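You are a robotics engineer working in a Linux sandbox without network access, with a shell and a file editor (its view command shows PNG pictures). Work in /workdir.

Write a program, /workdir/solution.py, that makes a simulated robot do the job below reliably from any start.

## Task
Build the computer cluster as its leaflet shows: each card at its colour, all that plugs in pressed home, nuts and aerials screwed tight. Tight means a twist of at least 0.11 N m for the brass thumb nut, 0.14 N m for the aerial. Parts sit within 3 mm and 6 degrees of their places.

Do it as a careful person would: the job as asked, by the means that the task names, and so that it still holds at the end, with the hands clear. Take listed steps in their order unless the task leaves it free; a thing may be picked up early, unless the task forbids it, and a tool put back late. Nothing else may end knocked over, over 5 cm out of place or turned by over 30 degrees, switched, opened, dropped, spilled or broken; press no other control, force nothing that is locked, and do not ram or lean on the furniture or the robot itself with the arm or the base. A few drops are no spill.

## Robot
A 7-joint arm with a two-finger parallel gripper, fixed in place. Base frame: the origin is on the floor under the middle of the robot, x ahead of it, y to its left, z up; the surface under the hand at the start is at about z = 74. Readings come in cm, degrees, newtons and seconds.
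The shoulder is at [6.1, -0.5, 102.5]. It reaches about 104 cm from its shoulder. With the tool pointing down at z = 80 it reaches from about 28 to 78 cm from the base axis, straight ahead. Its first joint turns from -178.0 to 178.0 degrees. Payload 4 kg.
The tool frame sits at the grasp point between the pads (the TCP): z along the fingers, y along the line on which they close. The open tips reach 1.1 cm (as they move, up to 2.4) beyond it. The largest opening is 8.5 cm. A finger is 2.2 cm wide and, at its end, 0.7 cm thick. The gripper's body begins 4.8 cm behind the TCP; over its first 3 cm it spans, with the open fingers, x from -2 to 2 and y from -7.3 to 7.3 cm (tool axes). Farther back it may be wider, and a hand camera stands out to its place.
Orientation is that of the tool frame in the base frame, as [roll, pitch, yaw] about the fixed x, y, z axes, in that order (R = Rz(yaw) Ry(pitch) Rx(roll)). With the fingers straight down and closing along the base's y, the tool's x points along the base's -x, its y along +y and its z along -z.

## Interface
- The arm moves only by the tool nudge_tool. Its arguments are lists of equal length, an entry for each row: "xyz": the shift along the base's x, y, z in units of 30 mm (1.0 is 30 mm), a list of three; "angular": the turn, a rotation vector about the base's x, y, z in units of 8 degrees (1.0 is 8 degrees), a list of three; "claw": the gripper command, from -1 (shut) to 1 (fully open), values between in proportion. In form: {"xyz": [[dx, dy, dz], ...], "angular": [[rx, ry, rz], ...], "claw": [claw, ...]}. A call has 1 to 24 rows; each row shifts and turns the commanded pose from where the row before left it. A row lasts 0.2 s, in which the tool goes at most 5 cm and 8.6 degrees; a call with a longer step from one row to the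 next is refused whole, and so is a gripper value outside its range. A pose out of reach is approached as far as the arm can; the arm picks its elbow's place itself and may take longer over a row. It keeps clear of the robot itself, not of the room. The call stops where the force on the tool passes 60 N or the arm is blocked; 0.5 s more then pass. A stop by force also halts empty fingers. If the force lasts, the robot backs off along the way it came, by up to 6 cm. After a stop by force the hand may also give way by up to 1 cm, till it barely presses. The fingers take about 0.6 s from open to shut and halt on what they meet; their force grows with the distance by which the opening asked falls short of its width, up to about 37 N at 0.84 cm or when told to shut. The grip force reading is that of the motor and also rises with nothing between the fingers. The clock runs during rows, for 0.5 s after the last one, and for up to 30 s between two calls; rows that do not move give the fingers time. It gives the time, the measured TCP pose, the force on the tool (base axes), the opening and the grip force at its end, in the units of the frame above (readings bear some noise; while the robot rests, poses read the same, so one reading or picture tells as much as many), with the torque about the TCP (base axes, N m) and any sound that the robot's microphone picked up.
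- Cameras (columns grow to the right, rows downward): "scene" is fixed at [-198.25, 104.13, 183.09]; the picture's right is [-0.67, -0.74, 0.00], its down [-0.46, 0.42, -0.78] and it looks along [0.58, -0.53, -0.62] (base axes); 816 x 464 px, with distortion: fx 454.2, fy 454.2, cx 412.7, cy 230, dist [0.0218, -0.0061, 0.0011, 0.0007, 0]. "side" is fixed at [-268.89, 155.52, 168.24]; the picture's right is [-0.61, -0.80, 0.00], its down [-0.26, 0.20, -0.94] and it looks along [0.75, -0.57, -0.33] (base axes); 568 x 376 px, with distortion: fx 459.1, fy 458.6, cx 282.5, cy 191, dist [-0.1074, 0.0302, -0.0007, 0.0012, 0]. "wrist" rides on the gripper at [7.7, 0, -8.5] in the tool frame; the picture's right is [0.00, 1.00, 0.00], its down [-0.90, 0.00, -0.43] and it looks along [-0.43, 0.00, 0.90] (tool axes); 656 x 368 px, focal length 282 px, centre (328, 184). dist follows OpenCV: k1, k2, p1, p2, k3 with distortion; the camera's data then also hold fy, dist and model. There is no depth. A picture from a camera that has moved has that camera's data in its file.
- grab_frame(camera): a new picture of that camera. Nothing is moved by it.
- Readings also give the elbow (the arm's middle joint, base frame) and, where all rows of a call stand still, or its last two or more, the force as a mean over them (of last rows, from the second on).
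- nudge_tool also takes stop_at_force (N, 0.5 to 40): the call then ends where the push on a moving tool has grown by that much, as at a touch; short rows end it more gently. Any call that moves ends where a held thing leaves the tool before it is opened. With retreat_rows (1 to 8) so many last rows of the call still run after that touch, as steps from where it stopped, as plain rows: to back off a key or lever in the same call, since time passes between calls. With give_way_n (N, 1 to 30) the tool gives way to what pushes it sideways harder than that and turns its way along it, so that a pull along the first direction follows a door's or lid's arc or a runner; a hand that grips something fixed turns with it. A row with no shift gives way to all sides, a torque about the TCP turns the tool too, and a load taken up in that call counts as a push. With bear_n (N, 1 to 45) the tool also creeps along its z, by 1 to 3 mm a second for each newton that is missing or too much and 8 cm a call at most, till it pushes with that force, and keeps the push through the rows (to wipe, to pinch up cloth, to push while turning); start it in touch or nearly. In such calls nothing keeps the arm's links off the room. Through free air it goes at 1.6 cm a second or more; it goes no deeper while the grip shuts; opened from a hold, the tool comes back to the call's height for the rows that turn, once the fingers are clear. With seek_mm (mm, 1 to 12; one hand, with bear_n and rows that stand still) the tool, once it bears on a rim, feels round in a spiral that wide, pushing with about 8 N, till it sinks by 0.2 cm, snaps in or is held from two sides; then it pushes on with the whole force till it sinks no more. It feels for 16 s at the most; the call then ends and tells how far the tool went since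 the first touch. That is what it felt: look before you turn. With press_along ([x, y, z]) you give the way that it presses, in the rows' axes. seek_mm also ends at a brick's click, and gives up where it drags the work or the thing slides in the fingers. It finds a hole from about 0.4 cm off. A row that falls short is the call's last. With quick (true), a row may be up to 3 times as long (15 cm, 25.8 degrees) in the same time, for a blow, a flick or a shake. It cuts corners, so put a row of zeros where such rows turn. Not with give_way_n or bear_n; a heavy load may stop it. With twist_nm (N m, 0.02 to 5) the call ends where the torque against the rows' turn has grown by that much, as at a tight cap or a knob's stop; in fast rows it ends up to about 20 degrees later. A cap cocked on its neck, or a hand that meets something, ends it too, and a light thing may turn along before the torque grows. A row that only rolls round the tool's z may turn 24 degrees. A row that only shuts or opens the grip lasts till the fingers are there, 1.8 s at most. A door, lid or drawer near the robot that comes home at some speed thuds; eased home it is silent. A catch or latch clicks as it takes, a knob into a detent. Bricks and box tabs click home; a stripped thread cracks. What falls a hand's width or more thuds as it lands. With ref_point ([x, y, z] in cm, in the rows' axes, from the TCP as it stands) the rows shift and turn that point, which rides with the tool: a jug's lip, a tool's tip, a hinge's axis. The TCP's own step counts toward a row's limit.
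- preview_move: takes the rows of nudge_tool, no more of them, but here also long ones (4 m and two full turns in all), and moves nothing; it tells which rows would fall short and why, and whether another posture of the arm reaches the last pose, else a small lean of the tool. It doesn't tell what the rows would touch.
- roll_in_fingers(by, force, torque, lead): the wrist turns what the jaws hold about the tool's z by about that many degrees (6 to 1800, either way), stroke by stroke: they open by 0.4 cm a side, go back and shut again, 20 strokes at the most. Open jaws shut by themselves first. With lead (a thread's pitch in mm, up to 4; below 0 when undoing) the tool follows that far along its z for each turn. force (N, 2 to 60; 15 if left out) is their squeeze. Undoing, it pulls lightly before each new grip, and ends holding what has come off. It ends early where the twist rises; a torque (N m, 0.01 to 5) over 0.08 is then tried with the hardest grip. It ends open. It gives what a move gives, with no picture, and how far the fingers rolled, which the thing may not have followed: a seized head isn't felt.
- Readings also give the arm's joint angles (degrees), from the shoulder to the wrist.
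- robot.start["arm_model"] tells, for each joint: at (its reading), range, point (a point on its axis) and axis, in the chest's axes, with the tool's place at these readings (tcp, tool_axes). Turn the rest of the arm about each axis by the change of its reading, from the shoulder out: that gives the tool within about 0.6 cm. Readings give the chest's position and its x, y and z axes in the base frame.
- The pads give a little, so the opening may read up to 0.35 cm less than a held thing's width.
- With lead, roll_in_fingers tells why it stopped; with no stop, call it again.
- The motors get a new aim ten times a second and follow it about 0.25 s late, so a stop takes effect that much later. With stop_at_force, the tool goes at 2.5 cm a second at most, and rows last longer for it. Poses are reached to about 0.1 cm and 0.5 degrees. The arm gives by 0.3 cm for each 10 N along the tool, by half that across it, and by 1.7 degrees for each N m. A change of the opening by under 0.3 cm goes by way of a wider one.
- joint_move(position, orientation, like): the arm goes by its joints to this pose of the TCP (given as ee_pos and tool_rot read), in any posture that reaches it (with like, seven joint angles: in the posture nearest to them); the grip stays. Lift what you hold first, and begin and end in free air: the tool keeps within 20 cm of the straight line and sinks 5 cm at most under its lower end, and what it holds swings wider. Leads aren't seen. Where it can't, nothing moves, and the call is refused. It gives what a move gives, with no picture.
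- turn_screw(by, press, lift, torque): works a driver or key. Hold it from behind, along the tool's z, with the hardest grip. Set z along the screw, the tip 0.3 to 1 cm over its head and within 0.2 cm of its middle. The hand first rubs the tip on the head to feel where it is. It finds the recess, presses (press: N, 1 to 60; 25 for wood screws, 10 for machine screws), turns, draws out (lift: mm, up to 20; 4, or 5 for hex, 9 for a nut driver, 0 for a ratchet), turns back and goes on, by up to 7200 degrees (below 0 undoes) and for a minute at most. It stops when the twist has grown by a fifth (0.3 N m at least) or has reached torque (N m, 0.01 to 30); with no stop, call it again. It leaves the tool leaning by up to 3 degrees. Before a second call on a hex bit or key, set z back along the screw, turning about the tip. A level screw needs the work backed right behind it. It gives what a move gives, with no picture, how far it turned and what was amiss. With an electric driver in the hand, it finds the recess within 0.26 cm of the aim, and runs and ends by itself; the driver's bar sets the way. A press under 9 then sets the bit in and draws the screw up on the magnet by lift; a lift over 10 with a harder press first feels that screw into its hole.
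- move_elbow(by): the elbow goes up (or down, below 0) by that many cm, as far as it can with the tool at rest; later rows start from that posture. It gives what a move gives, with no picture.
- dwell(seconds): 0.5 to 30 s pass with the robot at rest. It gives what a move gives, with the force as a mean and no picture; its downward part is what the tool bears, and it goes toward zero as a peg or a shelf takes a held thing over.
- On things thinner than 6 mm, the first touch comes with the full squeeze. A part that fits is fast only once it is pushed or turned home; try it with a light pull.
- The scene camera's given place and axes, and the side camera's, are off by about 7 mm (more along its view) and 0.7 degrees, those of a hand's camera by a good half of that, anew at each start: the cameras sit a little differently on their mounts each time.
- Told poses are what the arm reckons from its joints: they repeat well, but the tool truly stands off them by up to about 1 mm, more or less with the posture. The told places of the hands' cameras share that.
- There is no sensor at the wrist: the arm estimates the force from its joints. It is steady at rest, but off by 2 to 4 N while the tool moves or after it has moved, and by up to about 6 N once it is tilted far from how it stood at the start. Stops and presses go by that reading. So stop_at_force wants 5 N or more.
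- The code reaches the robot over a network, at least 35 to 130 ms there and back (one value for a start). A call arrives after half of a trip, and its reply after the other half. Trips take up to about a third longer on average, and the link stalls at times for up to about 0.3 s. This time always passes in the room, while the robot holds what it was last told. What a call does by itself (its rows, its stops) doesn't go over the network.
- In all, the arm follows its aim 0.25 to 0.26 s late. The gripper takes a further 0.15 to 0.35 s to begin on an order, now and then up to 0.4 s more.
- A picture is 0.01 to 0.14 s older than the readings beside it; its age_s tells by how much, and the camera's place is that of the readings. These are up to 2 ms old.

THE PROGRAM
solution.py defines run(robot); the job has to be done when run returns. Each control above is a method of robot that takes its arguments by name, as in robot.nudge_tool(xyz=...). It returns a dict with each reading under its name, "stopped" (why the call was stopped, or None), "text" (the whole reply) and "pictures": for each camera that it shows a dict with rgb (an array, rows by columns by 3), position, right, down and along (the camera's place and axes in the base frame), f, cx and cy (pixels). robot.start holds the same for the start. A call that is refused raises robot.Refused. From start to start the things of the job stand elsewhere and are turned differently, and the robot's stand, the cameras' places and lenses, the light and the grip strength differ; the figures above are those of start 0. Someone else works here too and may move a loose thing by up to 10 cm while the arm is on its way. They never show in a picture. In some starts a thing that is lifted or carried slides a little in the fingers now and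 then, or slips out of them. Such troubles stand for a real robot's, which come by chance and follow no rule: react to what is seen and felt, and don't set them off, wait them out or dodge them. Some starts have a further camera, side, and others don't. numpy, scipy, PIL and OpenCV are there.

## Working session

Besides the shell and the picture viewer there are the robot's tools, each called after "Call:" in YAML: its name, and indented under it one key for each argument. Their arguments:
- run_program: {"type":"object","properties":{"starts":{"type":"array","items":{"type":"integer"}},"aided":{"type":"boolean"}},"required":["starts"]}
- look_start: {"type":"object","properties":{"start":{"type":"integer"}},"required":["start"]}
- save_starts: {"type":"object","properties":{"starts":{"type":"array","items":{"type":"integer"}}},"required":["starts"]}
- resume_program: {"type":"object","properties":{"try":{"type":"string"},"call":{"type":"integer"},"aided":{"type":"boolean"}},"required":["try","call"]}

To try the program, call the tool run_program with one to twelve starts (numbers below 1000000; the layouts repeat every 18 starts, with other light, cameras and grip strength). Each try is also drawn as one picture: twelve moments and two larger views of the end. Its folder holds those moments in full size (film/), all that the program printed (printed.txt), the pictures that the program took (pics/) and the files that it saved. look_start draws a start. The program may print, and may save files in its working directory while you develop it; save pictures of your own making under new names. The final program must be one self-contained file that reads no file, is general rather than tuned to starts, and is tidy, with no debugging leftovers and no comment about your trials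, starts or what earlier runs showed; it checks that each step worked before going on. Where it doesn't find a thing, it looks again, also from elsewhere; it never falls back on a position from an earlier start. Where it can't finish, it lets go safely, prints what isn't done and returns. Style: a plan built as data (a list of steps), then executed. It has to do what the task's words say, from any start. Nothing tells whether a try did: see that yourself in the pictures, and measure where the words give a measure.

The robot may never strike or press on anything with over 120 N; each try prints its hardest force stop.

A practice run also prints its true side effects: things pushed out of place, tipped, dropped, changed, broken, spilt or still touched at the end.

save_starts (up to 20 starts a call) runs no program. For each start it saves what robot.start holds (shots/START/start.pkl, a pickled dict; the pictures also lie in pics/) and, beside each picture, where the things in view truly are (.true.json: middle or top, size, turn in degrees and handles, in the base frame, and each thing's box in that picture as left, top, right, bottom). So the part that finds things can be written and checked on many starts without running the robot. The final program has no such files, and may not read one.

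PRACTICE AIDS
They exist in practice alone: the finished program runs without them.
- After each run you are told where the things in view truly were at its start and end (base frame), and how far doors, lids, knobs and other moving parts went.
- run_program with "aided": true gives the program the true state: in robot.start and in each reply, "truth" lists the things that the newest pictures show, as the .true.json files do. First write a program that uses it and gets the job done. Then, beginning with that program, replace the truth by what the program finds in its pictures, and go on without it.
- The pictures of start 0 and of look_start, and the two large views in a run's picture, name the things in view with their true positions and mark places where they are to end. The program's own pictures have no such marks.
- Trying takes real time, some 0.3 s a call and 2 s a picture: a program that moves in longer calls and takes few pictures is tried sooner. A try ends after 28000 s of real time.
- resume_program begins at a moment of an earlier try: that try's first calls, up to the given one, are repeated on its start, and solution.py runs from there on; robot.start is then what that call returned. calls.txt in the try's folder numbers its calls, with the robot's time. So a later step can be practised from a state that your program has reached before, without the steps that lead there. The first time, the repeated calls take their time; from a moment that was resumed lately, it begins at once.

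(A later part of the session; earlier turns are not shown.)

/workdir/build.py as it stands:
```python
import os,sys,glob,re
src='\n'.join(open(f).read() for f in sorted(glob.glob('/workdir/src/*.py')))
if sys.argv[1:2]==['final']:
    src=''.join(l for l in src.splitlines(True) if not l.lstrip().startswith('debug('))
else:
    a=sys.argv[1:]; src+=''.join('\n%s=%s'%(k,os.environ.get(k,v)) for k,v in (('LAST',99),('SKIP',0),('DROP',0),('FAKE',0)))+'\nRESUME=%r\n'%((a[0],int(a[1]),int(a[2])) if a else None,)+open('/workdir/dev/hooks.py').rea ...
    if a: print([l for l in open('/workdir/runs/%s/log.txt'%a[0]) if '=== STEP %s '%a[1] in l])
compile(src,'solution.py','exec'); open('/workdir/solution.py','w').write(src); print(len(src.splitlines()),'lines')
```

```bash
cd /workdir && cat src/i_builder.py
```

```text
# ---------------------------------------------------------------- the plan

PITCH = 0.08    # of the threads


@dataclass
class Step:
    """One part to put in: its seat on the chassis, how deep it enters, and how it is made fast."""
    kind: Kind
    seat: tuple
    entry: float
    plug_force: float = 0.0     # N, for a part that plugs in
    twist: float = 0.0          # N m, for a part that is screwed on
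    turns: int = 0              # of its thread
    search: int = 3             # mm, how far to feel round for the opening

    @property
    def top(self):
        """The middle of the seated part's top."""
        return self.seat + EZ * self.kind.shape.high[2]


def make_plan(slots):
    """The leaflet's steps in their order, given the slot for each colour of card."""
    return [
        Step(POWER, (-5.2, -6.9, 1.15), entry=0.75, plug_force=30),
        Step(RADIO, (5.2, -6.9, 1.15), entry=0.75, plug_force=30),
        Step(FILTER, (-13.4, 0, BOARD_TOP), entry=1.55),
        Step(FAN, (-10.2, 0, BOARD_TOP), entry=1.55),
        *(Step(DRIVE, (x, 0, BOARD_TOP), entry=2.15, plug_force=20) for x in (13.4, 10.4)),
        *(Step(CARDS[colour], (x, 0, 1.2), entry=4.25, plug_force=30, search=0) for colour, x in slots.items()),
        Step(BAR, (0, -1.4, 9.6), entry=1.4),
        *(Step(NUT, (*post, 10.4), entry=0.6, twist=0.17, turns=6) for post in POSTS),
        *(Step(STICK, (x, 1.4, 8.8), entry=0.75, plug_force=22) for x in SLOTS),
        *(Step(AERIAL, (*jack, 3.0), entry=0.8, twist=0.2, turns=3) for jack in JACKS),
    ]


# ---------------------------------------------------------------- carrying it out

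ATTEMPTS = 12
HOVER = 0.5     # how far over the table a part may be let go, if the fingers reach beyond it


class Builder:
    """Carries out the steps of a plan."""

    def __init__(self, robot, plan):
        self.arm = Arm(robot)
        self.scene = Scene(step.kind for step in plan)
        self.scout = Scout(self.arm, self.scene)
        self.grip = None    # the latest one

    @property
    def holds(self):
        return self.arm.opening > 0.3

    @property
    def holds_as_gripped(self):
        return not self.grip.rough and abs(self.arm.opening - self.grip.width) < 0.4

    def planner(self, part, **options):
        return GripPlanner(self.arm, self.scene, part, **options)

    def seat(self, step, stray):
        """Where the part is let go: in its seat or on the start of its thread, with the aim astray by about so much."""
        place = pose(step.seat + np.r_[chance.uniform(-stray, stray, 2), step.turns * PITCH])
        return Site(place, self.scene.chassis, step.entry, easy_lean=20, roll=80 if step.twist else 0)

    def upright_over(self, point, bearings, opening, *without):
        """A free, upright pose with the finger tips at a point of the chassis, or None."""
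        arm, others = self.arm, self.scene.bodies(*without)
        tools = [self.scene.chassis.at @ hand_pose(point + EZ * finger_tip(opening), bearing) for bearing in bearings]
        free = [tool for tool in tools if arm.reaches(raised(tool, 2))
                and clearance(hand_shape(opening), tool, others) > 0.3]
        return min(free, key=lambda tool: abs(arm.attitude(tool)[0] - arm.attitude(arm.at)[0]), default=None)

    def bring_within_reach(self, plan):
        """Slides the chassis a little by its rails, if an upright hand does not reach all its seats."""
        arm, chassis = self.arm, self.scene.chassis
        tools = [hand_pose(step.top + EZ * (0 if step.twist else 4.5), 0) for step in plan]
        others = self.scene.bodies(chassis)
        room = clearance(CHASSIS.shape, chassis.at, others, 3)
        shifts, turns = np.arange(-3, 3.1, 0.5), np.radians(np.arange(-12, 13, 2))
        moves = [(x, y, 0, 0, 0, yaw) for x in shifts for y in shifts for yaw in turns if np.hypot(x, y) < 3.1]
        places = (moved(chassis.at, move) for move in sorted(moves, key=lambda move: norm([*move[:2], 20 * move[5]])))
        goal = next((at for at in places if all(arm.spans(at @ tool) for tool in tools)
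                     and clearance(CHASSIS.shape, at, others, 3) >= room), chassis.at)
        debug("reach", step_between(chassis.at, goal))
        tool = self.upright_over(np.array([SLOTS[1], 0, RAIL_TOP - 0.5]), (0, 180), WIDEST)
        if tool is None or np.allclose(goal, chassis.at):
            return
        self.scout.travel(raised(tool, 2))
        arm.creep(raised(tool, 2), tool)
        arm.set_opening(0)
        try:
            arm.glide(goal @ inverse(chassis.at) @ arm.at, stride=0.3, stop_at_force=30)
        finally:
            self.let_go(WIDEST)
            chassis.put(goal)
        self.scout.locate(chassis)

    def pick(self, part, stance):
        """Grips a part as the stance says, after a last look at it."""
        arm, scene = self.arm, self.scene
        view = self.scout.look(withdrawn(stance.tool, 5))
        for other in scene.held_by(part.holder) if part.holder in scene.racks else ():
            if other is not part and norm(other.middle - part.middle) < 5:
                scene.follow(other, [view])
        if not scene.follow(part, [view]) or apart(part.at @ stance.grip.tool, stance.tool)[0] > 1:
            self.scout.locate(part)
            if norm(part.middle - apply(stance.at, part.kind.shape.middle)) > 0.25:
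                raise Setback("it was not where it had been seen")
            part.put(stance.at, part.holder)
            self.scout.travel(withdrawn(stance.tool, 5))
        tool = part.at @ stance.grip.tool
        arm.set_opening(stance.opening)
        arm.creep(withdrawn(tool, 4), tool)
        self.take_hold(part, stance.grip)
        self.scout.leave_brink(part)

    def take_hold(self, part, grip):
        """Shuts the fingers on a part, checks its width, and lifts it clear."""
        arm, scene = self.arm, self.scene
        place, opening = inverse(arm.at) @ part.at, arm.aperture
        arm.set_opening(0)
        debug("gripped", part, grip.width, arm.opening)
        if not self.holds or not (-2 if grip.rough else -0.4) < arm.opening - grip.width < 0.3:
            part.blanks += () if self.holds else (part.middle,)
            self.let_go(opening)
            self.scout.locate(part)
            raise Setback("the fingers did not close on it as they should")
        part.stops += (part.middle,)
        between = centred(place, grip.tool)
        upright = pose(part.at[:3, 3] - apply(arm.at, between[:3, 3])) @ arm.at if part.holder else arm.at
        part.place, part.holder, self.grip = between, arm, Grip(inverse(between), arm.opening, rough=grip.rough)
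        part.imprint = Imprint(self.scout.look(), part.kind.shape, between, scene.bodies(part))
        debug("imprinted", part)
        arm.glide(upright, raised(upright, 3), stride=0.8)

    def let_go(self, opening):
        self.arm.set_opening(opening)
        for part in self.scene.held_by(self.arm):
            part.put(part.at)
            part.quality = 0
        self.arm.glide(withdrawn(self.arm.at, 4), stride=1.5)

    def clear_spots(self, part, brink=0):
        """Places on the table at which a part can be left and taken up again, the handiest and least used first."""
        planner = self.planner(part)
        spots = best_first(
            (merit + 0.8 * planner.ways_in(spot) - 0.4 * sum(norm(spot - stop[:2]) < 5 for stop in part.stops), spot)
            for merit, spot in self.scene.roomy_spots(part, self.arm.shoulder, brink))
        return [np.r_[spot, TABLE] for _, spot in spots]

    def table_sites(self, part, spot):
        """The sites on a spot at which a part is upright, and those at which it lies."""
        others = self.scene.bodies(part)
        upright, *lying = [[Site(at) for at in (pose(spot) @ turn(EZ, yaw) @ rest for yaw in range(0, 360, 45))
                            if clearance(part.kind.shape, at, others) > 0.5] for rest in part.kind.rests]
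        return upright, sorted(sum(lying, []), key=lambda site: round(apply(site.at, part.kind.shape.middle)[2], 1))

    def stopovers(self, part):
        """The sites at which a part can be left on its way, in groups: upright ones, and ones where it lies."""
        upright, lying = zip(*(self.table_sites(part, spot) for spot in self.clear_spots(part)))
        pockets = [Site(inverse(holder.at) @ at, holder, holder.kind.shape.high[2] + TABLE - at[2, 3])
                   for holder, at in self.scene.free_pockets(part.kind)]
        return upright if part.kind.stands else (pockets,), lying

    def route(self, part, goal):
        """The stance in which to grip a part, and the site to take it to: the goal, or one on the way there."""
        planner, start = self.planner(part), Site(part.at, misses=part.misses)
        direct = planner.best(start, goal)
        if direct and (lean_of(direct[2].tool) < 20 or not part.kind.stands):
            return direct, goal
        anyhow = planner.best(start)
        if not anyhow:
            return planner.best(start, grips=rough_grips(part.kind.shape, part.at)), None
        upright, lying = self.stopovers(part)

        def moves(source, sites):
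            return [(chosen[0], chosen, site) for site in sites if (chosen := planner.best(source, site))]

        def choices():
            yield from (moves(start, sites) for sites in (*upright[:3], [goal]))
            turns = []
            for sites in lying:
                turns.append(moves(start, (Site(raised(site.at, HOVER)) for site in sites
                                           if np.greater(apart(site.at, start.at), (3, 20)).any())))
                yield [(cost + onward[0], chosen, site) for cost, chosen, site in turns[-1]
                       for onward in moves(Site(raised(site.at, -HOVER)), [goal, *upright[0][::1 + part.kind.stands]])]
            yield from ([move for move in group if move[2].at[2, :3] @ start.at[2, :3] < 0.9] for group in turns)
            yield [(0, anyhow, None)]

        return min(next(filter(None, choices())), key=lambda move: move[0])[1:]

    def fetch(self, part, goal):
        """Picks a part up, and gives the site to take it to, or None if it has to be put down first."""
        if part.missing or not (part.holder or part.quality):
            self.scout.locate(part)
        chosen, site = self.route(part, goal)
        debug("plan", part, chosen, "goal" if site is goal else site and site.at[2, :3], site and site.at[:2, 3])
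        if not chosen:
            part.quality, part.misses = 0, ()
            if not part.holder:
                self.slide_out(part)
            raise Setback("there was no room to grip it")
        part.put(chosen[1].at, part.holder)
        part.misses += (chosen[1].tool,)
        self.pick(part, chosen[1])
        part.misses = part.misses[:-1]
        return site

    def slide_out(self, part):
        """Draws a part out of a tight spot, with the shut fingers bearing on it."""
        arm, (tool, shift) = self.arm, self.planner(part).way_out(part.at)
        debug("slide", part, shift, lean_of(tool))
        self.scout.travel(withdrawn(tool, 5))
        arm.set_opening(0)
        arm.creep(withdrawn(tool, 5), withdrawn(tool, 0.7))
        arm.touch(raised(tool, -1))
        arm.nudge([np.r_[shift / 20, 0, 0, 0]] * 20, bear_n=TOUCH, press_along=[0, 0, -1])
        debug("slid", part, arm.at[:3, 3] - tool[:3, 3], arm.reply["stopped"], arm.reply["contact_force"])
        part.put(pose(shift) @ part.at)
        arm.glide(withdrawn(arm.at, 5), stride=1.5)

    def set_straight(self, part):
        """Lets the held part settle on the table between loose fingers, and grips it as it was gripped first."""
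        arm, grip = self.arm, self.grip
        if part.kind in CARDS.values():
            self.scene.search_fingers(part, self.scout.look())
        spots = self.clear_spots(part, brink=part.kind.shape.high[2] + 4)
        site = self.first_usable(part, (self.table_sites(part, spot)[0] for spot in spots))
        if not site:
            return
        stance = self.stance_for(part, site)
        self.touch_down(stance.tool)
        arm.set_opening(grip.width + 0.45)
        part.put(stance.at)
        if not self.scene.follow_along(part, self.scout.look()):
            self.let_go(grip.width + 2)
            raise Setback("it did not settle upright")
        arm.creep(part.at @ grip.tool)
        self.take_hold(part, grip)

    def touch_down(self, tool):
        self.scout.travel(raised(tool, 3))
        self.arm.glide(raised(tool, 3), stride=2, stop_at_force=15)
        self.arm.touch(raised(tool, -1.5))

    def stance_for(self, part, site):
        """The stance in which the held part is at the site, if there is one."""
        grip = Grip(inverse(part.place), self.grip.width)
        return self.holds_as_gripped and self.planner(part, margin=0).stance(grip, site)

    def first_usable(self, part, groups):
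        """The best site for the held part in the first group of sites that has one, or None."""
        for sites in groups:
            options = [(-stance.cost, site) for site in sites if (stance := self.stance_for(part, site))]
            if options:
                return best_first(options)[0][1]
        return None

    def put_in(self, part, site, plug_force=0, search=3):
        """Brings the held part over a site, feels it in and lets go."""
        arm, scene = self.arm, self.scene
        stance = self.stance_for(part, site)
        if not stance:
            raise Setback("it cannot be put there as it is held" if self.holds else "it has slipped out")
        twin = inverse(site.at) @ stance.at
        self.scout.travel(raised(stance.tool, site.entry + 2.5))
        for rise in (1.8, 0.7):
            view = self.scout.look()
            if not self.holds_as_gripped:
                raise Setback("it has slipped")
            scene.follow_in_fingers(part, view)
            if site.holder and (not scene.follow(site.holder, [view]) or apart(site.at @ twin, stance.at)[0] > 1):
                self.scout.locate(site.holder)
                raise Setback(f"the {site.holder.kind.name} was not where it had been seen")
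            arm.creep(raised(site.at @ twin @ inverse(part.place), site.entry + rise))
        debug("before", part, site.at)
        self.feel_in(part, site, plug_force, search)
        self.let_go(stance.opening)
        part.put(site.at @ twin if site.holder else part.kind.settled(site.at @ twin), site.holder)

    def feel_in(self, part, site, plug_force, search):
        """Lowers the held part till it bears, feels round for the opening if need be, and presses a plug in."""
        arm = self.arm

        def entered():
            offset = (part.at - site.at)[:3, 3]
            debug("seek", part, offset, arm.reply)
            return -0.7 < offset[2] < 0.55 * site.entry and norm(offset[:2]) < 0.45

        arm.touch(raised(arm.at, (site.at - part.at)[2, 3] - 0.4))
        if not site.holder:
            return
        if search and not entered():
            arm.nudge(bear_n=plug_force or TOUCH, seek_mm=search, press_along=[0, 0, -1])
        if entered() and plug_force and not arm.latched:
            arm.nudge(np.zeros((8, 6)), bear_n=plug_force, press_along=[0, 0, -1])
        if not entered() and not (plug_force and arm.latched):
            arm.glide(raised(arm.at, 1.5), stride=1)
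            raise Setback("it did not go in")

    def confirm(self, part):
        """Checks by sight that a part is in its place on the chassis."""
        scene, view = self.scene, self.scout.look(self.arm.at)
        if not scene.follow(scene.chassis, [view]):
            self.scout.locate(scene.chassis)
        if not scene.shows(part, [view]) and not scene.shows(part, self.scout.look_round(part, 20, 2)):
            part.put(part.at)
            raise Setback("it is not in its place")

    def press_down(self, part, step):
        """Presses on a part with the shut fingers, and checks by its snap or its height that it is home."""
        arm = self.arm
        tool = self.upright_over(step.top, range(0, 360, 45), 0, part)
        if tool is None:
            raise Setback("there is no room to press on it")
        self.scout.travel(raised(tool, 3))
        arm.set_opening(0)
        arm.glide(raised(tool, 2.5))
        arm.touch(raised(tool, -0.8))
        if step.plug_force:
            arm.nudge(np.zeros((10, 6)), bear_n=step.plug_force)
        excess = arm.at[2, 3] - tool[2, 3]
        debug("pressed", part, excess, arm.reply.get("heard"), arm.reply["contact_force"])
        arm.glide(raised(arm.at, 3), stride=1.5)
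        if not (arm.latched if step.plug_force else abs(excess) < 0.3):
            part.put(raised(part.at, excess))
            raise Setback("it is not home")

    def tighten(self, part, step):
        """Screws on a part that stands on its thread, till the twist is reached."""
        arm = self.arm
        chosen = self.planner(part).best(Site(part.at, entry=-1, easy_lean=0.1, roll=80))
        if not chosen or lean_of(chosen[1].tool) > 2:
            raise Setback("the upright hand does not get to it")
        stance = chosen[1]
        self.scout.travel(withdrawn(stance.tool, 4))
        arm.set_opening(stance.opening)
        arm.creep(withdrawn(stance.tool, 1.5), stance.tool)
        turns, tight = 0, False
        while not tight and turns < step.turns + 4:
            arm.creep(raised(stance.tool, -PITCH * min(turns, step.turns)))
            reply = arm.call("roll_in_fingers", by=480, torque=step.twist, lead=10 * PITCH)
            debug("roll", part, step_between(stance.tool, arm.at)[:3], reply)
            if arm.opening < stance.grip.width:
                break
            turns += max(reply["fingers rolled"], 60) / 360
            tight = "torque asked" in str(reply["stopped"])
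        self.let_go(stance.opening)
        if not tight:
            raise Setback("it did not come tight")
        part.place = pose(step.seat)

    def attempt(self, part, step, failures):
        search = min(step.search + failures, 7) if step.search or failures > 5 else 0
        arm, seat = self.arm, self.seat(step, 0.15 if failures > 1 and not search else 0)
        if part.holder is arm and not part.kind.stands and abs(part.place[1, 0]) > 0.9:
            self.set_straight(part)
        if part.holder is arm and (part.kind.stands or not self.stance_for(part, seat)):
            self.put_aside()
        for moves in range(6):
            if part.holder is self.scene.chassis:
                break
            site = seat if part.holder is arm else self.fetch(part, seat)
            if site:
                self.put_in(part, site, step.plug_force * (site is seat), search)
            else:
                self.put_aside(tumble=self.grip.rough and moves % 2)
        else:
            raise Setback("it could not be turned upright")
        self.confirm(part)
        if step.twist:
            self.tighten(part, step)
        elif not self.arm.latched:
            self.press_down(part, step)

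    def put_aside(self, tumble=False):
        """Puts down what the fingers hold: upright, else lying, else just as it hangs or tilted to fall over."""
        arm = self.arm
        for part in self.scene.held_by(arm):
            for groups in self.stopovers(part):
                with contextlib.suppress(Setback):
                    if part.holder is arm and (site := self.first_usable(part, groups[:3])):
                        self.put_in(part, site, search=0)
                self.check_hold()
            if part.holder is arm:
                self.touch_down(self.pose_to_leave(part, 40 * tumble))
                arm.glide(raised(arm.at, 0.7 * tumble))
                self.let_go(arm.opening + 2)

    def pose_to_leave(self, part, tilt):
        """A free pose of the tilted tool in which the held part meets the table, if may be to lie well for a grip."""
        arm, scout, planner = self.arm, self.scout, self.planner(part)
        tools = [scout.above(arm.eased(hand_pose(spot, bearing_of(spot - arm.shoulder) + roll) @ turn(EX, tilt)), TABLE)
                 for spot in self.clear_spots(part)[:4] for roll in chance.permutation(range(-135, 136, 45))]
        tools.sort(key=lambda tool: (not arm.reaches(tool), -scout.room(tool, 2)))
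        return next((tool for tool in tools if arm.reaches(tool) and scout.is_free(tool, 1)
                     and planner.best(Site(part.kind.settled(tool @ part.place)))), tools[0])

    def check_hold(self):
        """Notes a part that has left the fingers as missing below the hand."""
        for part in self.scene.held_by(self.arm):
            self.arm.nudge()
            if not self.holds:
                part.put(raised(part.at, TABLE + 3 - part.middle[2]))
                part.missing = True

    def carry_out(self, step):
        """Does a step, trying again and in other ways where it does not work."""
        scene = self.scene
        part = min((part for part in scene.parts if part.kind is step.kind and part.holder is not scene.chassis),
                   key=lambda part: part.missing)
        self.arm.latched = False
        for failures in range(ATTEMPTS):
            try:
                if failures in (4, 8):
                    self.put_aside()
                    self.scout.take_stock_again()
                return self.attempt(part, step, failures)
            except Setback as setback:
                print(f"{part.kind.name}: {setback}")
                debug("SETBACK", part, setback)
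                self.check_hold()
        raise Setback(f"the {part.kind.name} could not be put in")

    def stand_clear(self):
        with contextlib.suppress(Setback):
            self.put_aside()
        with contextlib.suppress(Setback):
            self.scout.travel(self.scout.above(self.arm.at, TABLE + 25))


def run(robot):
    plan = make_plan(dict(zip(CARDS, SLOTS)))
    builder = Builder(robot, plan)
    try:
        plan = make_plan(builder.scout.take_stock())
        debug("step", 0, builder)
        with contextlib.suppress(Setback):
            builder.bring_within_reach(plan)
        while plan:
            debug("step", 19 - len(plan), builder)
            builder.carry_out(plan[0])
            plan.pop(0)
        print("The cluster is built.")
    except Setback as setback:
        print(f"Stopped, as {setback}. Not done:", ", ".join(step.kind.name for step in plan))
    builder.stand_clear()
```

```bash
cd /workdir && python build.py final && python dev/lint.py; awk 'length>120' solution.py | wc -l; grep -n -i -E "debug|truth|open\(|pickle|/workdir|import os|trial|earlier run" solution.py; python -c "import solution" && cp solution.py /tmp/final_v3.py && rm -rf /tmp/src_final_v3 && cp -r src /tmp/src_final_v3; wc -l solution.py
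```

```text
2276 lines
['start ']
0
2276 solution.py
```

Call:
run_program:
  starts: [320,321,322,323,324,325,326,327,328,329]

```text
start 320: the program ran to its end; ended at 1291 s after 506 calls; force stops 0; side effects: none; picture: runs/030_start320/film.png
truly, at the start (base frame, cm): cluster chassis middle [41.7, 33.2, 79.6], turned -45.0 degrees; dust filter middle [68.4, 18.5, 77.9], turned -45.0 degrees; cluster fan middle [60.7, 3.3, 77.0], turned -152.0 degrees; locking bar middle [30.2, 20.0, 74.4], turned -41.0 degrees; red computer card middle [29.0, 55.1, 78.6], turned -45.0 degrees; yellow computer card middle [23.9, 60.2, 78.6], turned -45.0 degrees; boot stick middle [12.6, 44.0, 76.2], turned -45.0 degrees; green computer card middle [31.6, 52.6, 78.6], turned -45.0 degrees; boot stick middle [15.0, 41.6, 76.2], turned -45.0 degrees; blue computer card middle [26.5, 57.7, 78.6], turned -45.0 degrees; storage drive middle [62.8, 24.2, 78.3], turned -45.0 degrees; storage drive middle [65.6, 21.4, 78.3], turned -45.0 degrees; power module middle [74.6, 5.1, 75.7], turned 128.0 degrees; radio module middle [61.1, 34.7, 75.3], turned 166.0 degrees; aerial middle [60.8, 11.3, 78.9], turned -45.0 degrees; brass thumb nut middle [43.2, 8.9, 74.7], turned 126.0 degrees
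truly, at the end (base frame, cm): cluster chassis middle [41.7, 33.2, 79.6], turned -45.0 degrees; dust filter middle [32.3, 42.7, 78.6], turned -45.0 degrees; cluster fan middle [34.5, 40.5, 78.1], turned -45.0 degrees; locking bar middle [40.7, 32.3, 84.0], turned -45.0 degrees; red computer card middle [38.4, 36.6, 79.4], turned -45.0 degrees; boot stick middle [39.4, 37.6, 84.6], turned -45.0 degrees; yellow computer card middle [40.7, 34.3, 79.4], turned -45.0 degrees; boot stick middle [41.7, 35.4, 84.6], turned -45.0 degrees; green computer card middle [43.0, 32.1, 79.4], turned -45.0 degrees; boot stick middle [46.2, 30.8, 84.6], turned -45.0 degrees; blue computer card middle [45.2, 29.8, 79.4], turned -45.0 degrees; boot stick middle [44.0, 33.1, 84.6], turned -45.0 degrees; storage drive middle [51.2, 23.7, 79.0], turned -46.0 degrees; storage drive middle [49.1, 25.9, 79.0], turned -45.0 degrees; power module middle [33.2, 32.0, 76.9], turned 135.0 degrees; radio module middle [40.5, 24.7, 76.5], turned 135.0 degrees
The cluster is built.

start 321: the program ran to its end; ended at 1439 s after 571 calls; force stops 0; side effects: none; picture: runs/030_start321/film.png
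truly, at the start (base frame, cm): cluster chassis middle [45.3, 36.8, 79.6], turned -45.0 degrees; dust filter middle [72.0, 22.1, 77.9], turned -45.0 degrees; cluster fan middle [77.9, 6.0, 77.0], turned -47.0 degrees; locking bar middle [34.9, 18.8, 74.4], turned -52.0 degrees; red computer card middle [32.5, 58.7, 78.6], turned -45.0 degrees; boot stick middle [13.7, 49.9, 76.2], turned -45.0 degrees; yellow computer card middle [27.5, 63.8, 78.6], turned -45.0 degrees; boot stick middle [16.1, 47.5, 76.2], turned -45.0 degrees; green computer card middle [35.1, 56.1, 78.6], turned -45.0 degrees; boot stick middle [18.5, 45.1, 76.2], turned -45.0 degrees; blue computer card middle [30.0, 61.2, 78.6], turned -45.0 degrees; boot stick middle [20.9, 42.7, 76.2], turned -45.0 degrees; storage drive middle [66.3, 27.7, 78.3], turned -45.0 degrees; storage drive middle [69.2, 24.9, 78.3], turned -45.0 degrees; power module middle [62.4, -3.2, 75.7], turned -142.0 degrees; radio module middle [47.4, 4.8, 75.3], turned 11.0 degrees
truly, at the end (base frame, cm): cluster chassis middle [45.3, 36.8, 79.6], turned -45.0 degrees; dust filter middle [35.8, 46.2, 78.6], turned -45.0 degrees; cluster fan middle [38.1, 44.0, 78.1], turned 135.0 degrees; locking bar middle [44.3, 35.8, 84.0], turned -45.0 degrees; red computer card middle [42.0, 40.1, 79.4], turned -46.0 degrees; boot stick middle [49.7, 34.4, 84.6], turned -45.0 degrees; yellow computer card middle [44.2, 37.9, 79.4], turned -45.0 degrees; boot stick middle [47.5, 36.6, 84.6], turned -45.0 degrees; green computer card middle [46.5, 35.6, 79.4], turned -45.0 degrees; boot stick middle [42.9, 41.1, 84.6], turned -45.0 degrees; blue computer card middle [48.7, 33.3, 79.4], turned -45.0 degrees; boot stick middle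 [45.2, 38.9, 84.6], turned -46.0 degrees; storage drive middle [52.6, 29.4, 79.0], turned -45.0 degrees; storage drive middle [54.7, 27.3, 79.0], turned -45.0 degrees; power module middle [36.7, 35.6, 76.9], turned -45.0 degrees; radio module middle [44.0, 28.2, 76.5], turned -45.0 degrees
The cluster is built.

start 322: the program ran to its end; ended at 1429 s after 562 calls; force stops 0; side effects: none; picture: runs/030_start322/film.png
truly, at the start (base frame, cm): cluster chassis middle [45.3, 43.8, 79.6], turned -45.0 degrees; dust filter middle [72.0, 29.1, 77.9], turned -45.0 degrees; cluster fan middle [58.2, 50.3, 77.0], turned 45.0 degrees; locking bar middle [33.8, 31.5, 74.4], turned -24.0 degrees; red computer card middle [32.5, 65.7, 78.6], turned -45.0 degrees; boot stick middle [13.7, 57.0, 76.2], turned -45.0 degrees; yellow computer card middle [27.5, 70.8, 78.6], turned -45.0 degrees; boot stick middle [16.1, 54.6, 76.2], turned -45.0 degrees; green computer card middle [35.1, 63.2, 78.6], turned -45.0 degrees; boot stick middle [18.5, 52.2, 76.2], turned -45.0 degrees; blue computer card middle [30.0, 68.3, 78.6], turned -45.0 degrees; boot stick middle [20.9, 49.8, 76.2], turned -45.0 degrees; storage drive middle [66.3, 34.8, 78.3], turned -45.0 degrees; storage drive middle [69.2, 32.0, 78.3], turned -45.0 degrees; power module middle [64.5, 2.0, 75.7], turned -60.0 degrees; radio module middle [39.8, 21.3, 75.3], turned -145.0 degrees
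truly, at the end (base frame, cm): cluster chassis middle [45.2, 43.9, 79.6], turned -45.0 degrees; dust filter middle [35.8, 53.4, 78.6], turned -45.0 degrees; cluster fan middle [38.0, 51.1, 78.1], turned -45.0 degrees; locking bar middle [44.2, 42.9, 84.0], turned 135.0 degrees; red computer card middle [41.9, 47.2, 79.4], turned -46.0 degrees; boot stick middle [42.9, 48.3, 84.6], turned -46.0 degrees; yellow computer card middle [44.2, 45.0, 79.4], turned -45.0 degrees; boot stick middle [49.6, 41.4, 84.6], turned -45.0 degrees; green computer card middle [46.4, 42.7, 79.4], turned -45.0 degrees; boot stick middle [45.2, 46.0, 84.6], turned -45.0 degrees; blue computer card middle [48.7, 40.4, 79.4], turned -45.0 degrees; boot stick middle [47.4, 43.7, 84.6], turned -45.0 degrees; storage drive middle [52.5, 36.5, 79.0], turned -45.0 degrees; storage drive middle [54.6, 34.4, 79.0], turned -46.0 degrees; power module middle [36.6, 42.7, 76.9], turned 135.0 degrees; radio module middle [44.0, 35.3, 76.5], turned 135.0 degrees
power module: the fingers did not close on it as they should
The cluster is built.

start 323: the program ran to its end; ended at 1466 s after 570 calls; force stops 0; side effects: none; picture: runs/030_start323/film.png
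truly, at the start (base frame, cm): cluster chassis middle [38.2, 43.8, 79.6], turned -45.0 degrees; dust filter middle [64.9, 29.1, 77.9], turned -45.0 degrees; cluster fan middle [77.1, 38.6, 77.0], turned -47.0 degrees; locking bar middle [9.9, 45.4, 74.4], turned -36.0 degrees; red computer card middle [25.5, 65.7, 78.6], turned -45.0 degrees; boot stick middle [6.6, 57.0, 76.2], turned -45.0 degrees; yellow computer card middle [20.4, 70.8, 78.6], turned -45.0 degrees; boot stick middle [9.1, 54.6, 76.2], turned -45.0 degrees; green computer card middle [28.0, 63.2, 78.6], turned -45.0 degrees; boot stick middle [11.5, 52.2, 76.2], turned -45.0 degrees; blue computer card middle [22.9, 68.3, 78.6], turned -45.0 degrees; boot stick middle [13.9, 49.8, 76.2], turned -45.0 degrees; storage drive middle [59.3, 34.8, 78.3], turned -45.0 degrees; storage drive middle [62.1, 32.0, 78.3], turned -45.0 degrees; power module middle [28.3, 30.7, 75.7], turned -28.0 degrees; radio module middle [58.0, 9.5, 75.3], turned -14.0 degrees
truly, at the end (base frame, cm): cluster chassis middle [38.2, 43.7, 79.6], turned -45.0 degrees; dust filter middle [28.7, 53.1, 78.6], turned -45.0 degrees; cluster fan middle [30.9, 50.8, 78.1], turned -44.0 degrees; locking bar middle [37.2, 42.8, 84.0], turned -45.0 degrees; red computer card middle [34.8, 47.1, 79.4], turned -45.0 degrees; boot stick middle [35.8, 48.1, 84.6], turned -44.0 degrees; yellow computer card middle [37.1, 44.8, 79.4], turned -45.0 degrees; boot stick middle [38.0, 45.8, 84.6], turned -45.0 degrees; green computer card middle [39.4, 42.6, 79.4], turned -45.0 degrees; boot stick middle [40.4, 43.6, 84.6], turned -45.0 degrees; blue computer card middle [41.6, 40.3, 79.4], turned -45.0 degrees; boot stick middle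 [42.6, 41.4, 84.6], turned -45.0 degrees; storage drive middle [47.7, 34.3, 79.0], turned -45.0 degrees; storage drive middle [45.6, 36.4, 79.0], turned -45.0 degrees; power module middle [29.6, 42.4, 76.9], turned 135.0 degrees; radio module middle [37.0, 35.2, 76.5], turned 135.0 degrees
fan: stopped in row 2: the held thing left the tool; the commanded pose is now the measured one
The cluster is built.

start 324: the program ran to its end; ended at 1563 s after 612 calls; force stops 0; side effects: none; picture: runs/030_start324/film.png
truly, at the start (base frame, cm): cluster chassis middle [41.4, 45.3, 79.6], turned -58.0 degrees; dust filter middle [64.9, 29.1, 77.9], turned -45.0 degrees; cluster fan middle [32.8, 30.0, 77.0], turned -121.0 degrees; locking bar middle [11.9, 61.1, 74.4], turned 155.0 degrees; red computer card middle [25.5, 65.7, 78.6], turned -45.0 degrees; boot stick middle [6.6, 57.0, 76.2], turned -45.0 degrees; yellow computer card middle [20.4, 70.8, 78.6], turned -45.0 degrees; boot stick middle [9.1, 54.6, 76.2], turned -45.0 degrees; green computer card middle [28.0, 63.2, 78.6], turned -45.0 degrees; boot stick middle [11.5, 52.2, 76.2], turned -45.0 degrees; blue computer card middle [22.9, 68.3, 78.6], turned -45.0 degrees; boot stick middle [13.9, 49.8, 76.2], turned -45.0 degrees; storage drive middle [59.3, 34.8, 78.3], turned -45.0 degrees; storage drive middle [62.1, 32.0, 78.3], turned -45.0 degrees; power module middle [57.5, 9.7, 75.7], turned 84.0 degrees; radio module middle [72.1, 22.3, 75.3], turned 122.0 degrees
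truly, at the end (base frame, cm): cluster chassis middle [41.3, 45.2, 79.6], turned -57.0 degrees; dust filter middle [34.0, 56.4, 78.6], turned -57.0 degrees; cluster fan middle [35.7, 53.8, 78.1], turned 123.0 degrees; locking bar middle [40.0, 44.5, 84.0], turned 123.0 degrees; red computer card middle [38.7, 49.2, 79.4], turned -57.0 degrees; boot stick middle [39.9, 50.0, 84.6], turned -58.0 degrees; yellow computer card middle [40.5, 46.5, 79.4], turned -57.0 degrees; boot stick middle [41.7, 47.3, 84.6], turned -57.0 degrees; green computer card middle [42.2, 43.8, 79.4], turned -57.0 degrees; boot stick middle [43.4, 44.6, 84.6], turned -57.0 degrees; blue computer card middle [43.9, 41.1, 79.4], turned -57.0 degrees; boot stick middle [45.1, 41.9, 84.6], turned -57.0 degrees; storage drive middle [48.5, 33.9, 79.0], turned -57.0 degrees; storage drive middle [46.9, 36.4, 79.0], turned -57.0 degrees; power module middle [32.6, 45.8, 76.9], turned -58.0 degrees; radio module middle [38.3, 37.1, 76.5], turned 123.0 degrees
power module: the fingers did not close on it as they should
radio module: it has slipped
The cluster is built.

start 325: the program ran to its end; ended at 1342 s after 521 calls; force stops 0; side effects: none; picture: runs/030_start325/film.png
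truly, at the start (base frame, cm): cluster chassis middle [52.3, 36.8, 79.6], turned -45.0 degrees; dust filter middle [79.1, 22.1, 77.9], turned -45.0 degrees; cluster fan middle [63.6, 18.3, 77.0], turned -59.0 degrees; locking bar middle [37.7, 28.1, 74.4], turned -29.0 degrees; red computer card middle [39.6, 58.7, 78.6], turned -45.0 degrees; yellow computer card middle [34.5, 63.8, 78.6], turned -45.0 degrees; green computer card middle [42.2, 56.1, 78.6], turned -45.0 degrees; blue computer card middle [37.1, 61.2, 78.6], turned -45.0 degrees; storage drive middle [73.4, 27.7, 78.3], turned -45.0 degrees; storage drive middle [76.2, 24.9, 78.3], turned -45.0 degrees; power module middle [44.2, 20.5, 75.7], turned 176.0 degrees; radio module middle [73.1, 5.7, 75.3], turned -7.0 degrees; brass thumb nut middle [31.6, 54.7, 74.6], turned -129.0 degrees; aerial middle [71.4, 14.8, 78.9], turned -45.0 degrees; brass thumb nut middle [54.3, 7.1, 74.6], turned 16.0 degrees
truly, at the end (base frame, cm): cluster chassis middle [52.4, 36.8, 79.6], turned -45.0 degrees; dust filter middle [42.9, 46.2, 78.6], turned -45.0 degrees; cluster fan middle [45.2, 44.0, 78.1], turned -45.0 degrees; locking bar middle [51.4, 35.8, 84.0], turned -45.0 degrees; red computer card middle [49.1, 40.1, 79.4], turned -45.0 degrees; boot stick middle [56.8, 34.4, 84.6], turned -45.0 degrees; yellow computer card middle [51.3, 37.9, 79.4], turned -45.0 degrees; boot stick middle [54.6, 36.6, 84.6], turned -45.0 degrees; green computer card middle [53.6, 35.6, 79.4], turned -45.0 degrees; blue computer card middle [55.8, 33.3, 79.4], turned -45.0 degrees; storage drive middle [61.8, 27.3, 79.0], turned -45.0 degrees; storage drive middle [59.7, 29.4, 79.0], turned 135.0 degrees; power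 module middle [43.8, 35.6, 76.9], turned 135.0 degrees; radio module middle [51.2, 28.2, 76.5], turned -45.0 degrees; aerial middle [67.0, 32.6, 81.5], turned 46.0 degrees; brass thumb nut middle [56.9, 30.2, 85.1], turned 74.0 degrees
The cluster is built.

start 326: the program ran to its end; ended at 1484 s after 580 calls; force stops 0; side effects: none; picture: runs/030_start326/film.png
truly, at the start (base frame, cm): cluster chassis middle [48.8, 40.3, 79.6], turned -45.0 degrees; dust filter middle [75.5, 25.6, 77.9], turned -45.0 degrees; cluster fan middle [72.1, 41.0, 77.0], turned -68.0 degrees; locking bar middle [34.9, 35.8, 74.4], turned 134.0 degrees; red computer card middle [36.1, 62.2, 78.6], turned -45.0 degrees; boot stick middle [17.3, 53.5, 76.2], turned -45.0 degrees; yellow computer card middle [31.0, 67.3, 78.6], turned -45.0 degrees; boot stick middle [19.7, 51.1, 76.2], turned -45.0 degrees; green computer card middle [38.6, 59.7, 78.6], turned -45.0 degrees; boot stick middle [22.1, 48.6, 76.2], turned -45.0 degrees; blue computer card middle [33.5, 64.8, 78.6], turned -45.0 degrees; boot stick middle [24.5, 46.2, 76.2], turned -45.0 degrees; storage drive middle [69.9, 31.3, 78.3], turned -45.0 degrees; storage drive middle [72.7, 28.4, 78.3], turned -45.0 degrees; power module middle [52.7, 11.8, 75.3], turned -58.0 degrees; brass thumb nut middle [26.0, 36.5, 74.6], turned 175.0 degrees
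truly, at the end (base frame, cm): cluster chassis middle [48.8, 40.3, 79.6], turned -45.0 degrees; dust filter middle [39.3, 49.7, 78.6], turned -45.0 degrees; cluster fan middle [41.6, 47.5, 78.1], turned -45.0 degrees; locking bar middle [47.8, 39.3, 84.0], turned -45.0 degrees; red computer card middle [45.5, 43.6, 79.4], turned -45.0 degrees; boot stick middle [48.7, 42.4, 84.6], turned -45.0 degrees; yellow computer card middle [47.7, 41.4, 79.4], turned -45.0 degrees; boot stick middle [53.3, 37.9, 84.6], turned -45.0 degrees; green computer card middle [50.0, 39.1, 79.4], turned -45.0 degrees; boot stick middle [51.0, 40.1, 84.6], turned -45.0 degrees; blue computer card middle [52.3, 36.8, 79.4], turned -45.0 degrees; boot stick middle [46.5, 44.7, 84.6], turned -45.0 degrees; storage drive middle [58.3, 30.8, 79.0], turned -45.0 degrees; storage drive middle [56.2, 32.9, 79.0], turned 135.0 degrees; power module middle [40.2, 39.0, 76.9], turned 135.0 degrees; radio module middle [47.6, 31.7, 76.5], turned 134.0 degrees
power module: the fingers did not close on it as they should
The cluster is built.

start 327: the program ran to its end; ended at 1363 s after 507 calls; force stops 0; side effects: none; picture: runs/030_start327/film.png
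truly, at the start (base frame, cm): cluster chassis middle [41.7, 47.4, 79.6], turned -45.0 degrees; dust filter middle [68.4, 32.7, 77.9], turned -45.0 degrees; cluster fan middle [59.0, 21.1, 77.0], turned 81.0 degrees; locking bar middle [14.7, 48.8, 74.4], turned -33.0 degrees; red computer card middle [29.0, 69.3, 78.6], turned -45.0 degrees; boot stick middle [10.2, 60.5, 76.2], turned -45.0 degrees; yellow computer card middle [23.9, 74.4, 78.6], turned -45.0 degrees; boot stick middle [12.6, 58.1, 76.2], turned -45.0 degrees; green computer card middle [31.6, 66.7, 78.6], turned -45.0 degrees; boot stick middle [15.0, 55.7, 76.2], turned -45.0 degrees; blue computer card middle [26.5, 71.8, 78.6], turned -45.0 degrees; boot stick middle [17.4, 53.3, 76.2], turned -45.0 degrees; storage drive middle [62.8, 38.3, 78.3], turned -45.0 degrees; storage drive middle [65.6, 35.5, 78.3], turned -45.0 degrees; power module middle [44.9, 17.6, 75.7], turned -125.0 degrees; radio module middle [66.4, 11.2, 75.3], turned -141.0 degrees
truly, at the end (base frame, cm): cluster chassis middle [41.7, 47.4, 79.6], turned -45.0 degrees; dust filter middle [32.3, 56.9, 78.6], turned -45.0 degrees; cluster fan middle [34.5, 54.6, 78.1], turned -45.0 degrees; locking bar middle [40.7, 46.4, 84.0], turned -45.0 degrees; red computer card middle [38.4, 50.8, 79.4], turned -45.0 degrees; boot stick middle [41.7, 49.5, 84.6], turned -45.0 degrees; yellow computer card middle [40.7, 48.5, 79.4], turned -45.0 degrees; boot stick middle [39.4, 51.8, 84.6], turned -45.0 degrees; green computer card middle [42.9, 46.2, 79.4], turned -45.0 degrees; boot stick middle [43.9, 47.3, 84.6], turned -45.0 degrees; blue computer card middle [45.2, 43.9, 79.4], turned -45.0 degrees; boot stick middle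 [46.2, 44.9, 84.7], turned -45.0 degrees; storage drive middle [51.2, 37.9, 79.0], turned -45.0 degrees; storage drive middle [49.1, 40.0, 79.0], turned -45.0 degrees; power module middle [33.1, 46.2, 76.9], turned -45.0 degrees; radio module middle [40.5, 38.8, 76.5], turned -45.0 degrees
The cluster is built.

start 328: the program ran to its end; ended at 1369 s after 530 calls; force stops 0; side effects: none; picture: runs/030_start328/film.png
truly, at the start (base frame, cm): cluster chassis middle [48.8, 33.2, 79.6], turned -45.0 degrees; dust filter middle [75.5, 18.5, 77.9], turned -45.0 degrees; cluster fan middle [57.3, -2.7, 77.0], turned -171.0 degrees; locking bar middle [27.6, 27.9, 74.4], turned 135.0 degrees; red computer card middle [36.1, 55.1, 78.6], turned -45.0 degrees; boot stick middle [17.3, 46.4, 76.2], turned -45.0 degrees; yellow computer card middle [31.0, 60.2, 78.6], turned -45.0 degrees; boot stick middle [19.7, 44.0, 76.2], turned -45.0 degrees; green computer card middle [38.6, 52.6, 78.6], turned -45.0 degrees; boot stick middle [22.1, 41.6, 76.2], turned -45.0 degrees; blue computer card middle [33.5, 57.7, 78.6], turned -45.0 degrees; boot stick middle [24.5, 39.2, 76.2], turned -45.0 degrees; storage drive middle [69.9, 24.2, 78.3], turned -45.0 degrees; storage drive middle [72.7, 21.4, 78.3], turned -45.0 degrees; power module middle [74.2, -0.4, 75.7], turned -100.0 degrees; radio module middle [50.3, 8.2, 75.3], turned -101.0 degrees
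truly, at the end (base frame, cm): cluster chassis middle [48.7, 33.1, 79.6], turned -45.0 degrees; dust filter middle [39.2, 42.5, 78.6], turned -45.0 degrees; cluster fan middle [41.4, 40.3, 78.1], turned -45.0 degrees; locking bar middle [47.8, 32.1, 84.0], turned -44.0 degrees; red computer card middle [45.4, 36.4, 79.4], turned -45.0 degrees; boot stick middle [48.5, 35.1, 84.6], turned -45.0 degrees; yellow computer card middle [47.6, 34.1, 79.4], turned -45.0 degrees; boot stick middle [46.4, 37.5, 84.6], turned -45.0 degrees; green computer card middle [50.0, 31.9, 79.4], turned -45.0 degrees; boot stick middle [50.9, 33.0, 84.6], turned -45.0 degrees; blue computer card middle [52.2, 29.7, 79.4], turned -45.0 degrees; boot stick middle [53.2, 30.7, 84.6], turned -44.0 degrees; storage drive middle [58.3, 23.7, 79.0], turned -45.0 degrees; storage drive middle [56.1, 25.8, 79.0], turned -45.0 degrees; power module middle [40.2, 31.8, 76.9], turned 135.0 degrees; radio module middle [47.6, 24.5, 76.5], turned 136.0 degrees
locking bar: stopped in row 6: the force on the tool changed by as much as was asked; the commanded pose now lies on the row's line, as far along as the tool got
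locking bar: it was not where it had been seen
The cluster is built.

start 329: the program ran to its end; ended at 1424 s after 555 calls; force stops 0; side effects: none; picture: runs/030_start329/film.png
truly, at the start (base frame, cm): cluster chassis middle [55.9, 33.2, 79.6], turned -45.0 degrees; dust filter middle [82.6, 18.5, 77.9], turned -45.0 degrees; cluster fan middle [86.3, 5.1, 77.0], turned 94.0 degrees; locking bar middle [48.4, 19.2, 74.4], turned -35.0 degrees; red computer card middle [43.2, 55.1, 78.6], turned -45.0 degrees; boot stick middle [24.3, 46.4, 76.2], turned -45.0 degrees; yellow computer card middle [38.1, 60.2, 78.6], turned -45.0 degrees; boot stick middle [26.7, 44.0, 76.2], turned -45.0 degrees; green computer card middle [45.7, 52.6, 78.6], turned -45.0 degrees; boot stick middle [29.1, 41.6, 76.2], turned -45.0 degrees; blue computer card middle [40.6, 57.7, 78.6], turned -45.0 degrees; boot stick middle [31.5, 39.2, 76.2], turned -45.0 degrees; storage drive middle [76.9, 24.2, 78.3], turned -45.0 degrees; storage drive middle [79.8, 21.4, 78.3], turned -45.0 degrees; power module middle [71.3, 15.9, 75.7], turned 113.0 degrees; radio module middle [76.5, 33.4, 75.3], turned 52.0 degrees
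truly, at the end (base frame, cm): cluster chassis middle [55.7, 33.1, 79.6], turned -45.0 degrees; dust filter middle [46.2, 42.6, 78.6], turned 135.0 degrees; cluster fan middle [48.5, 40.3, 78.1], turned 135.0 degrees; locking bar middle [54.7, 32.1, 84.0], turned -45.0 degrees; red computer card middle [52.3, 36.5, 79.4], turned -45.0 degrees; boot stick middle [60.1, 30.7, 84.6], turned -45.0 degrees; yellow computer card middle [54.6, 34.2, 79.4], turned -45.0 degrees; boot stick middle [57.9, 33.0, 84.6], turned -45.0 degrees; green computer card middle [56.9, 32.0, 79.4], turned -45.0 degrees; boot stick middle [55.6, 35.3, 84.6], turned -45.0 degrees; blue computer card middle [59.1, 29.7, 79.4], turned -45.0 degrees; boot stick middle [53.3, 37.5, 84.6], turned -45.0 degrees; storage drive middle [65.2, 23.7, 79.0], turned -45.0 degrees; storage drive middle [63.0, 25.8, 79.0], turned -45.0 degrees; power module middle [47.1, 31.9, 76.9], turned 135.0 degrees; radio module middle [54.5, 24.5, 76.5], turned -45.0 degrees
The cluster is built.
```

```bash
cd /workdir; cat dev/ends.py; cd dev && python ends.py 030
```

```text
from D import *
# ends.py batch : the last wrist pictures of each try
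ims=[];lab=[]
for d in sorted(glob.glob('/workdir/runs/%s_start*'%sys.argv[1])):
    im=cv2.imread(d+'/film.png')[620:980,640:1280]; F=sorted(glob.glob(d+'/pics/*wrist.png'))
    ims.append(cv2.resize(np.ascontiguousarray(cv2.imread(F[-1])[::-1,::-1]),None,fx=.68,fy=.68,interpolation=cv2.INTER_AREA)); lab.append(d[-3:])
show(ims,3,lab)
```

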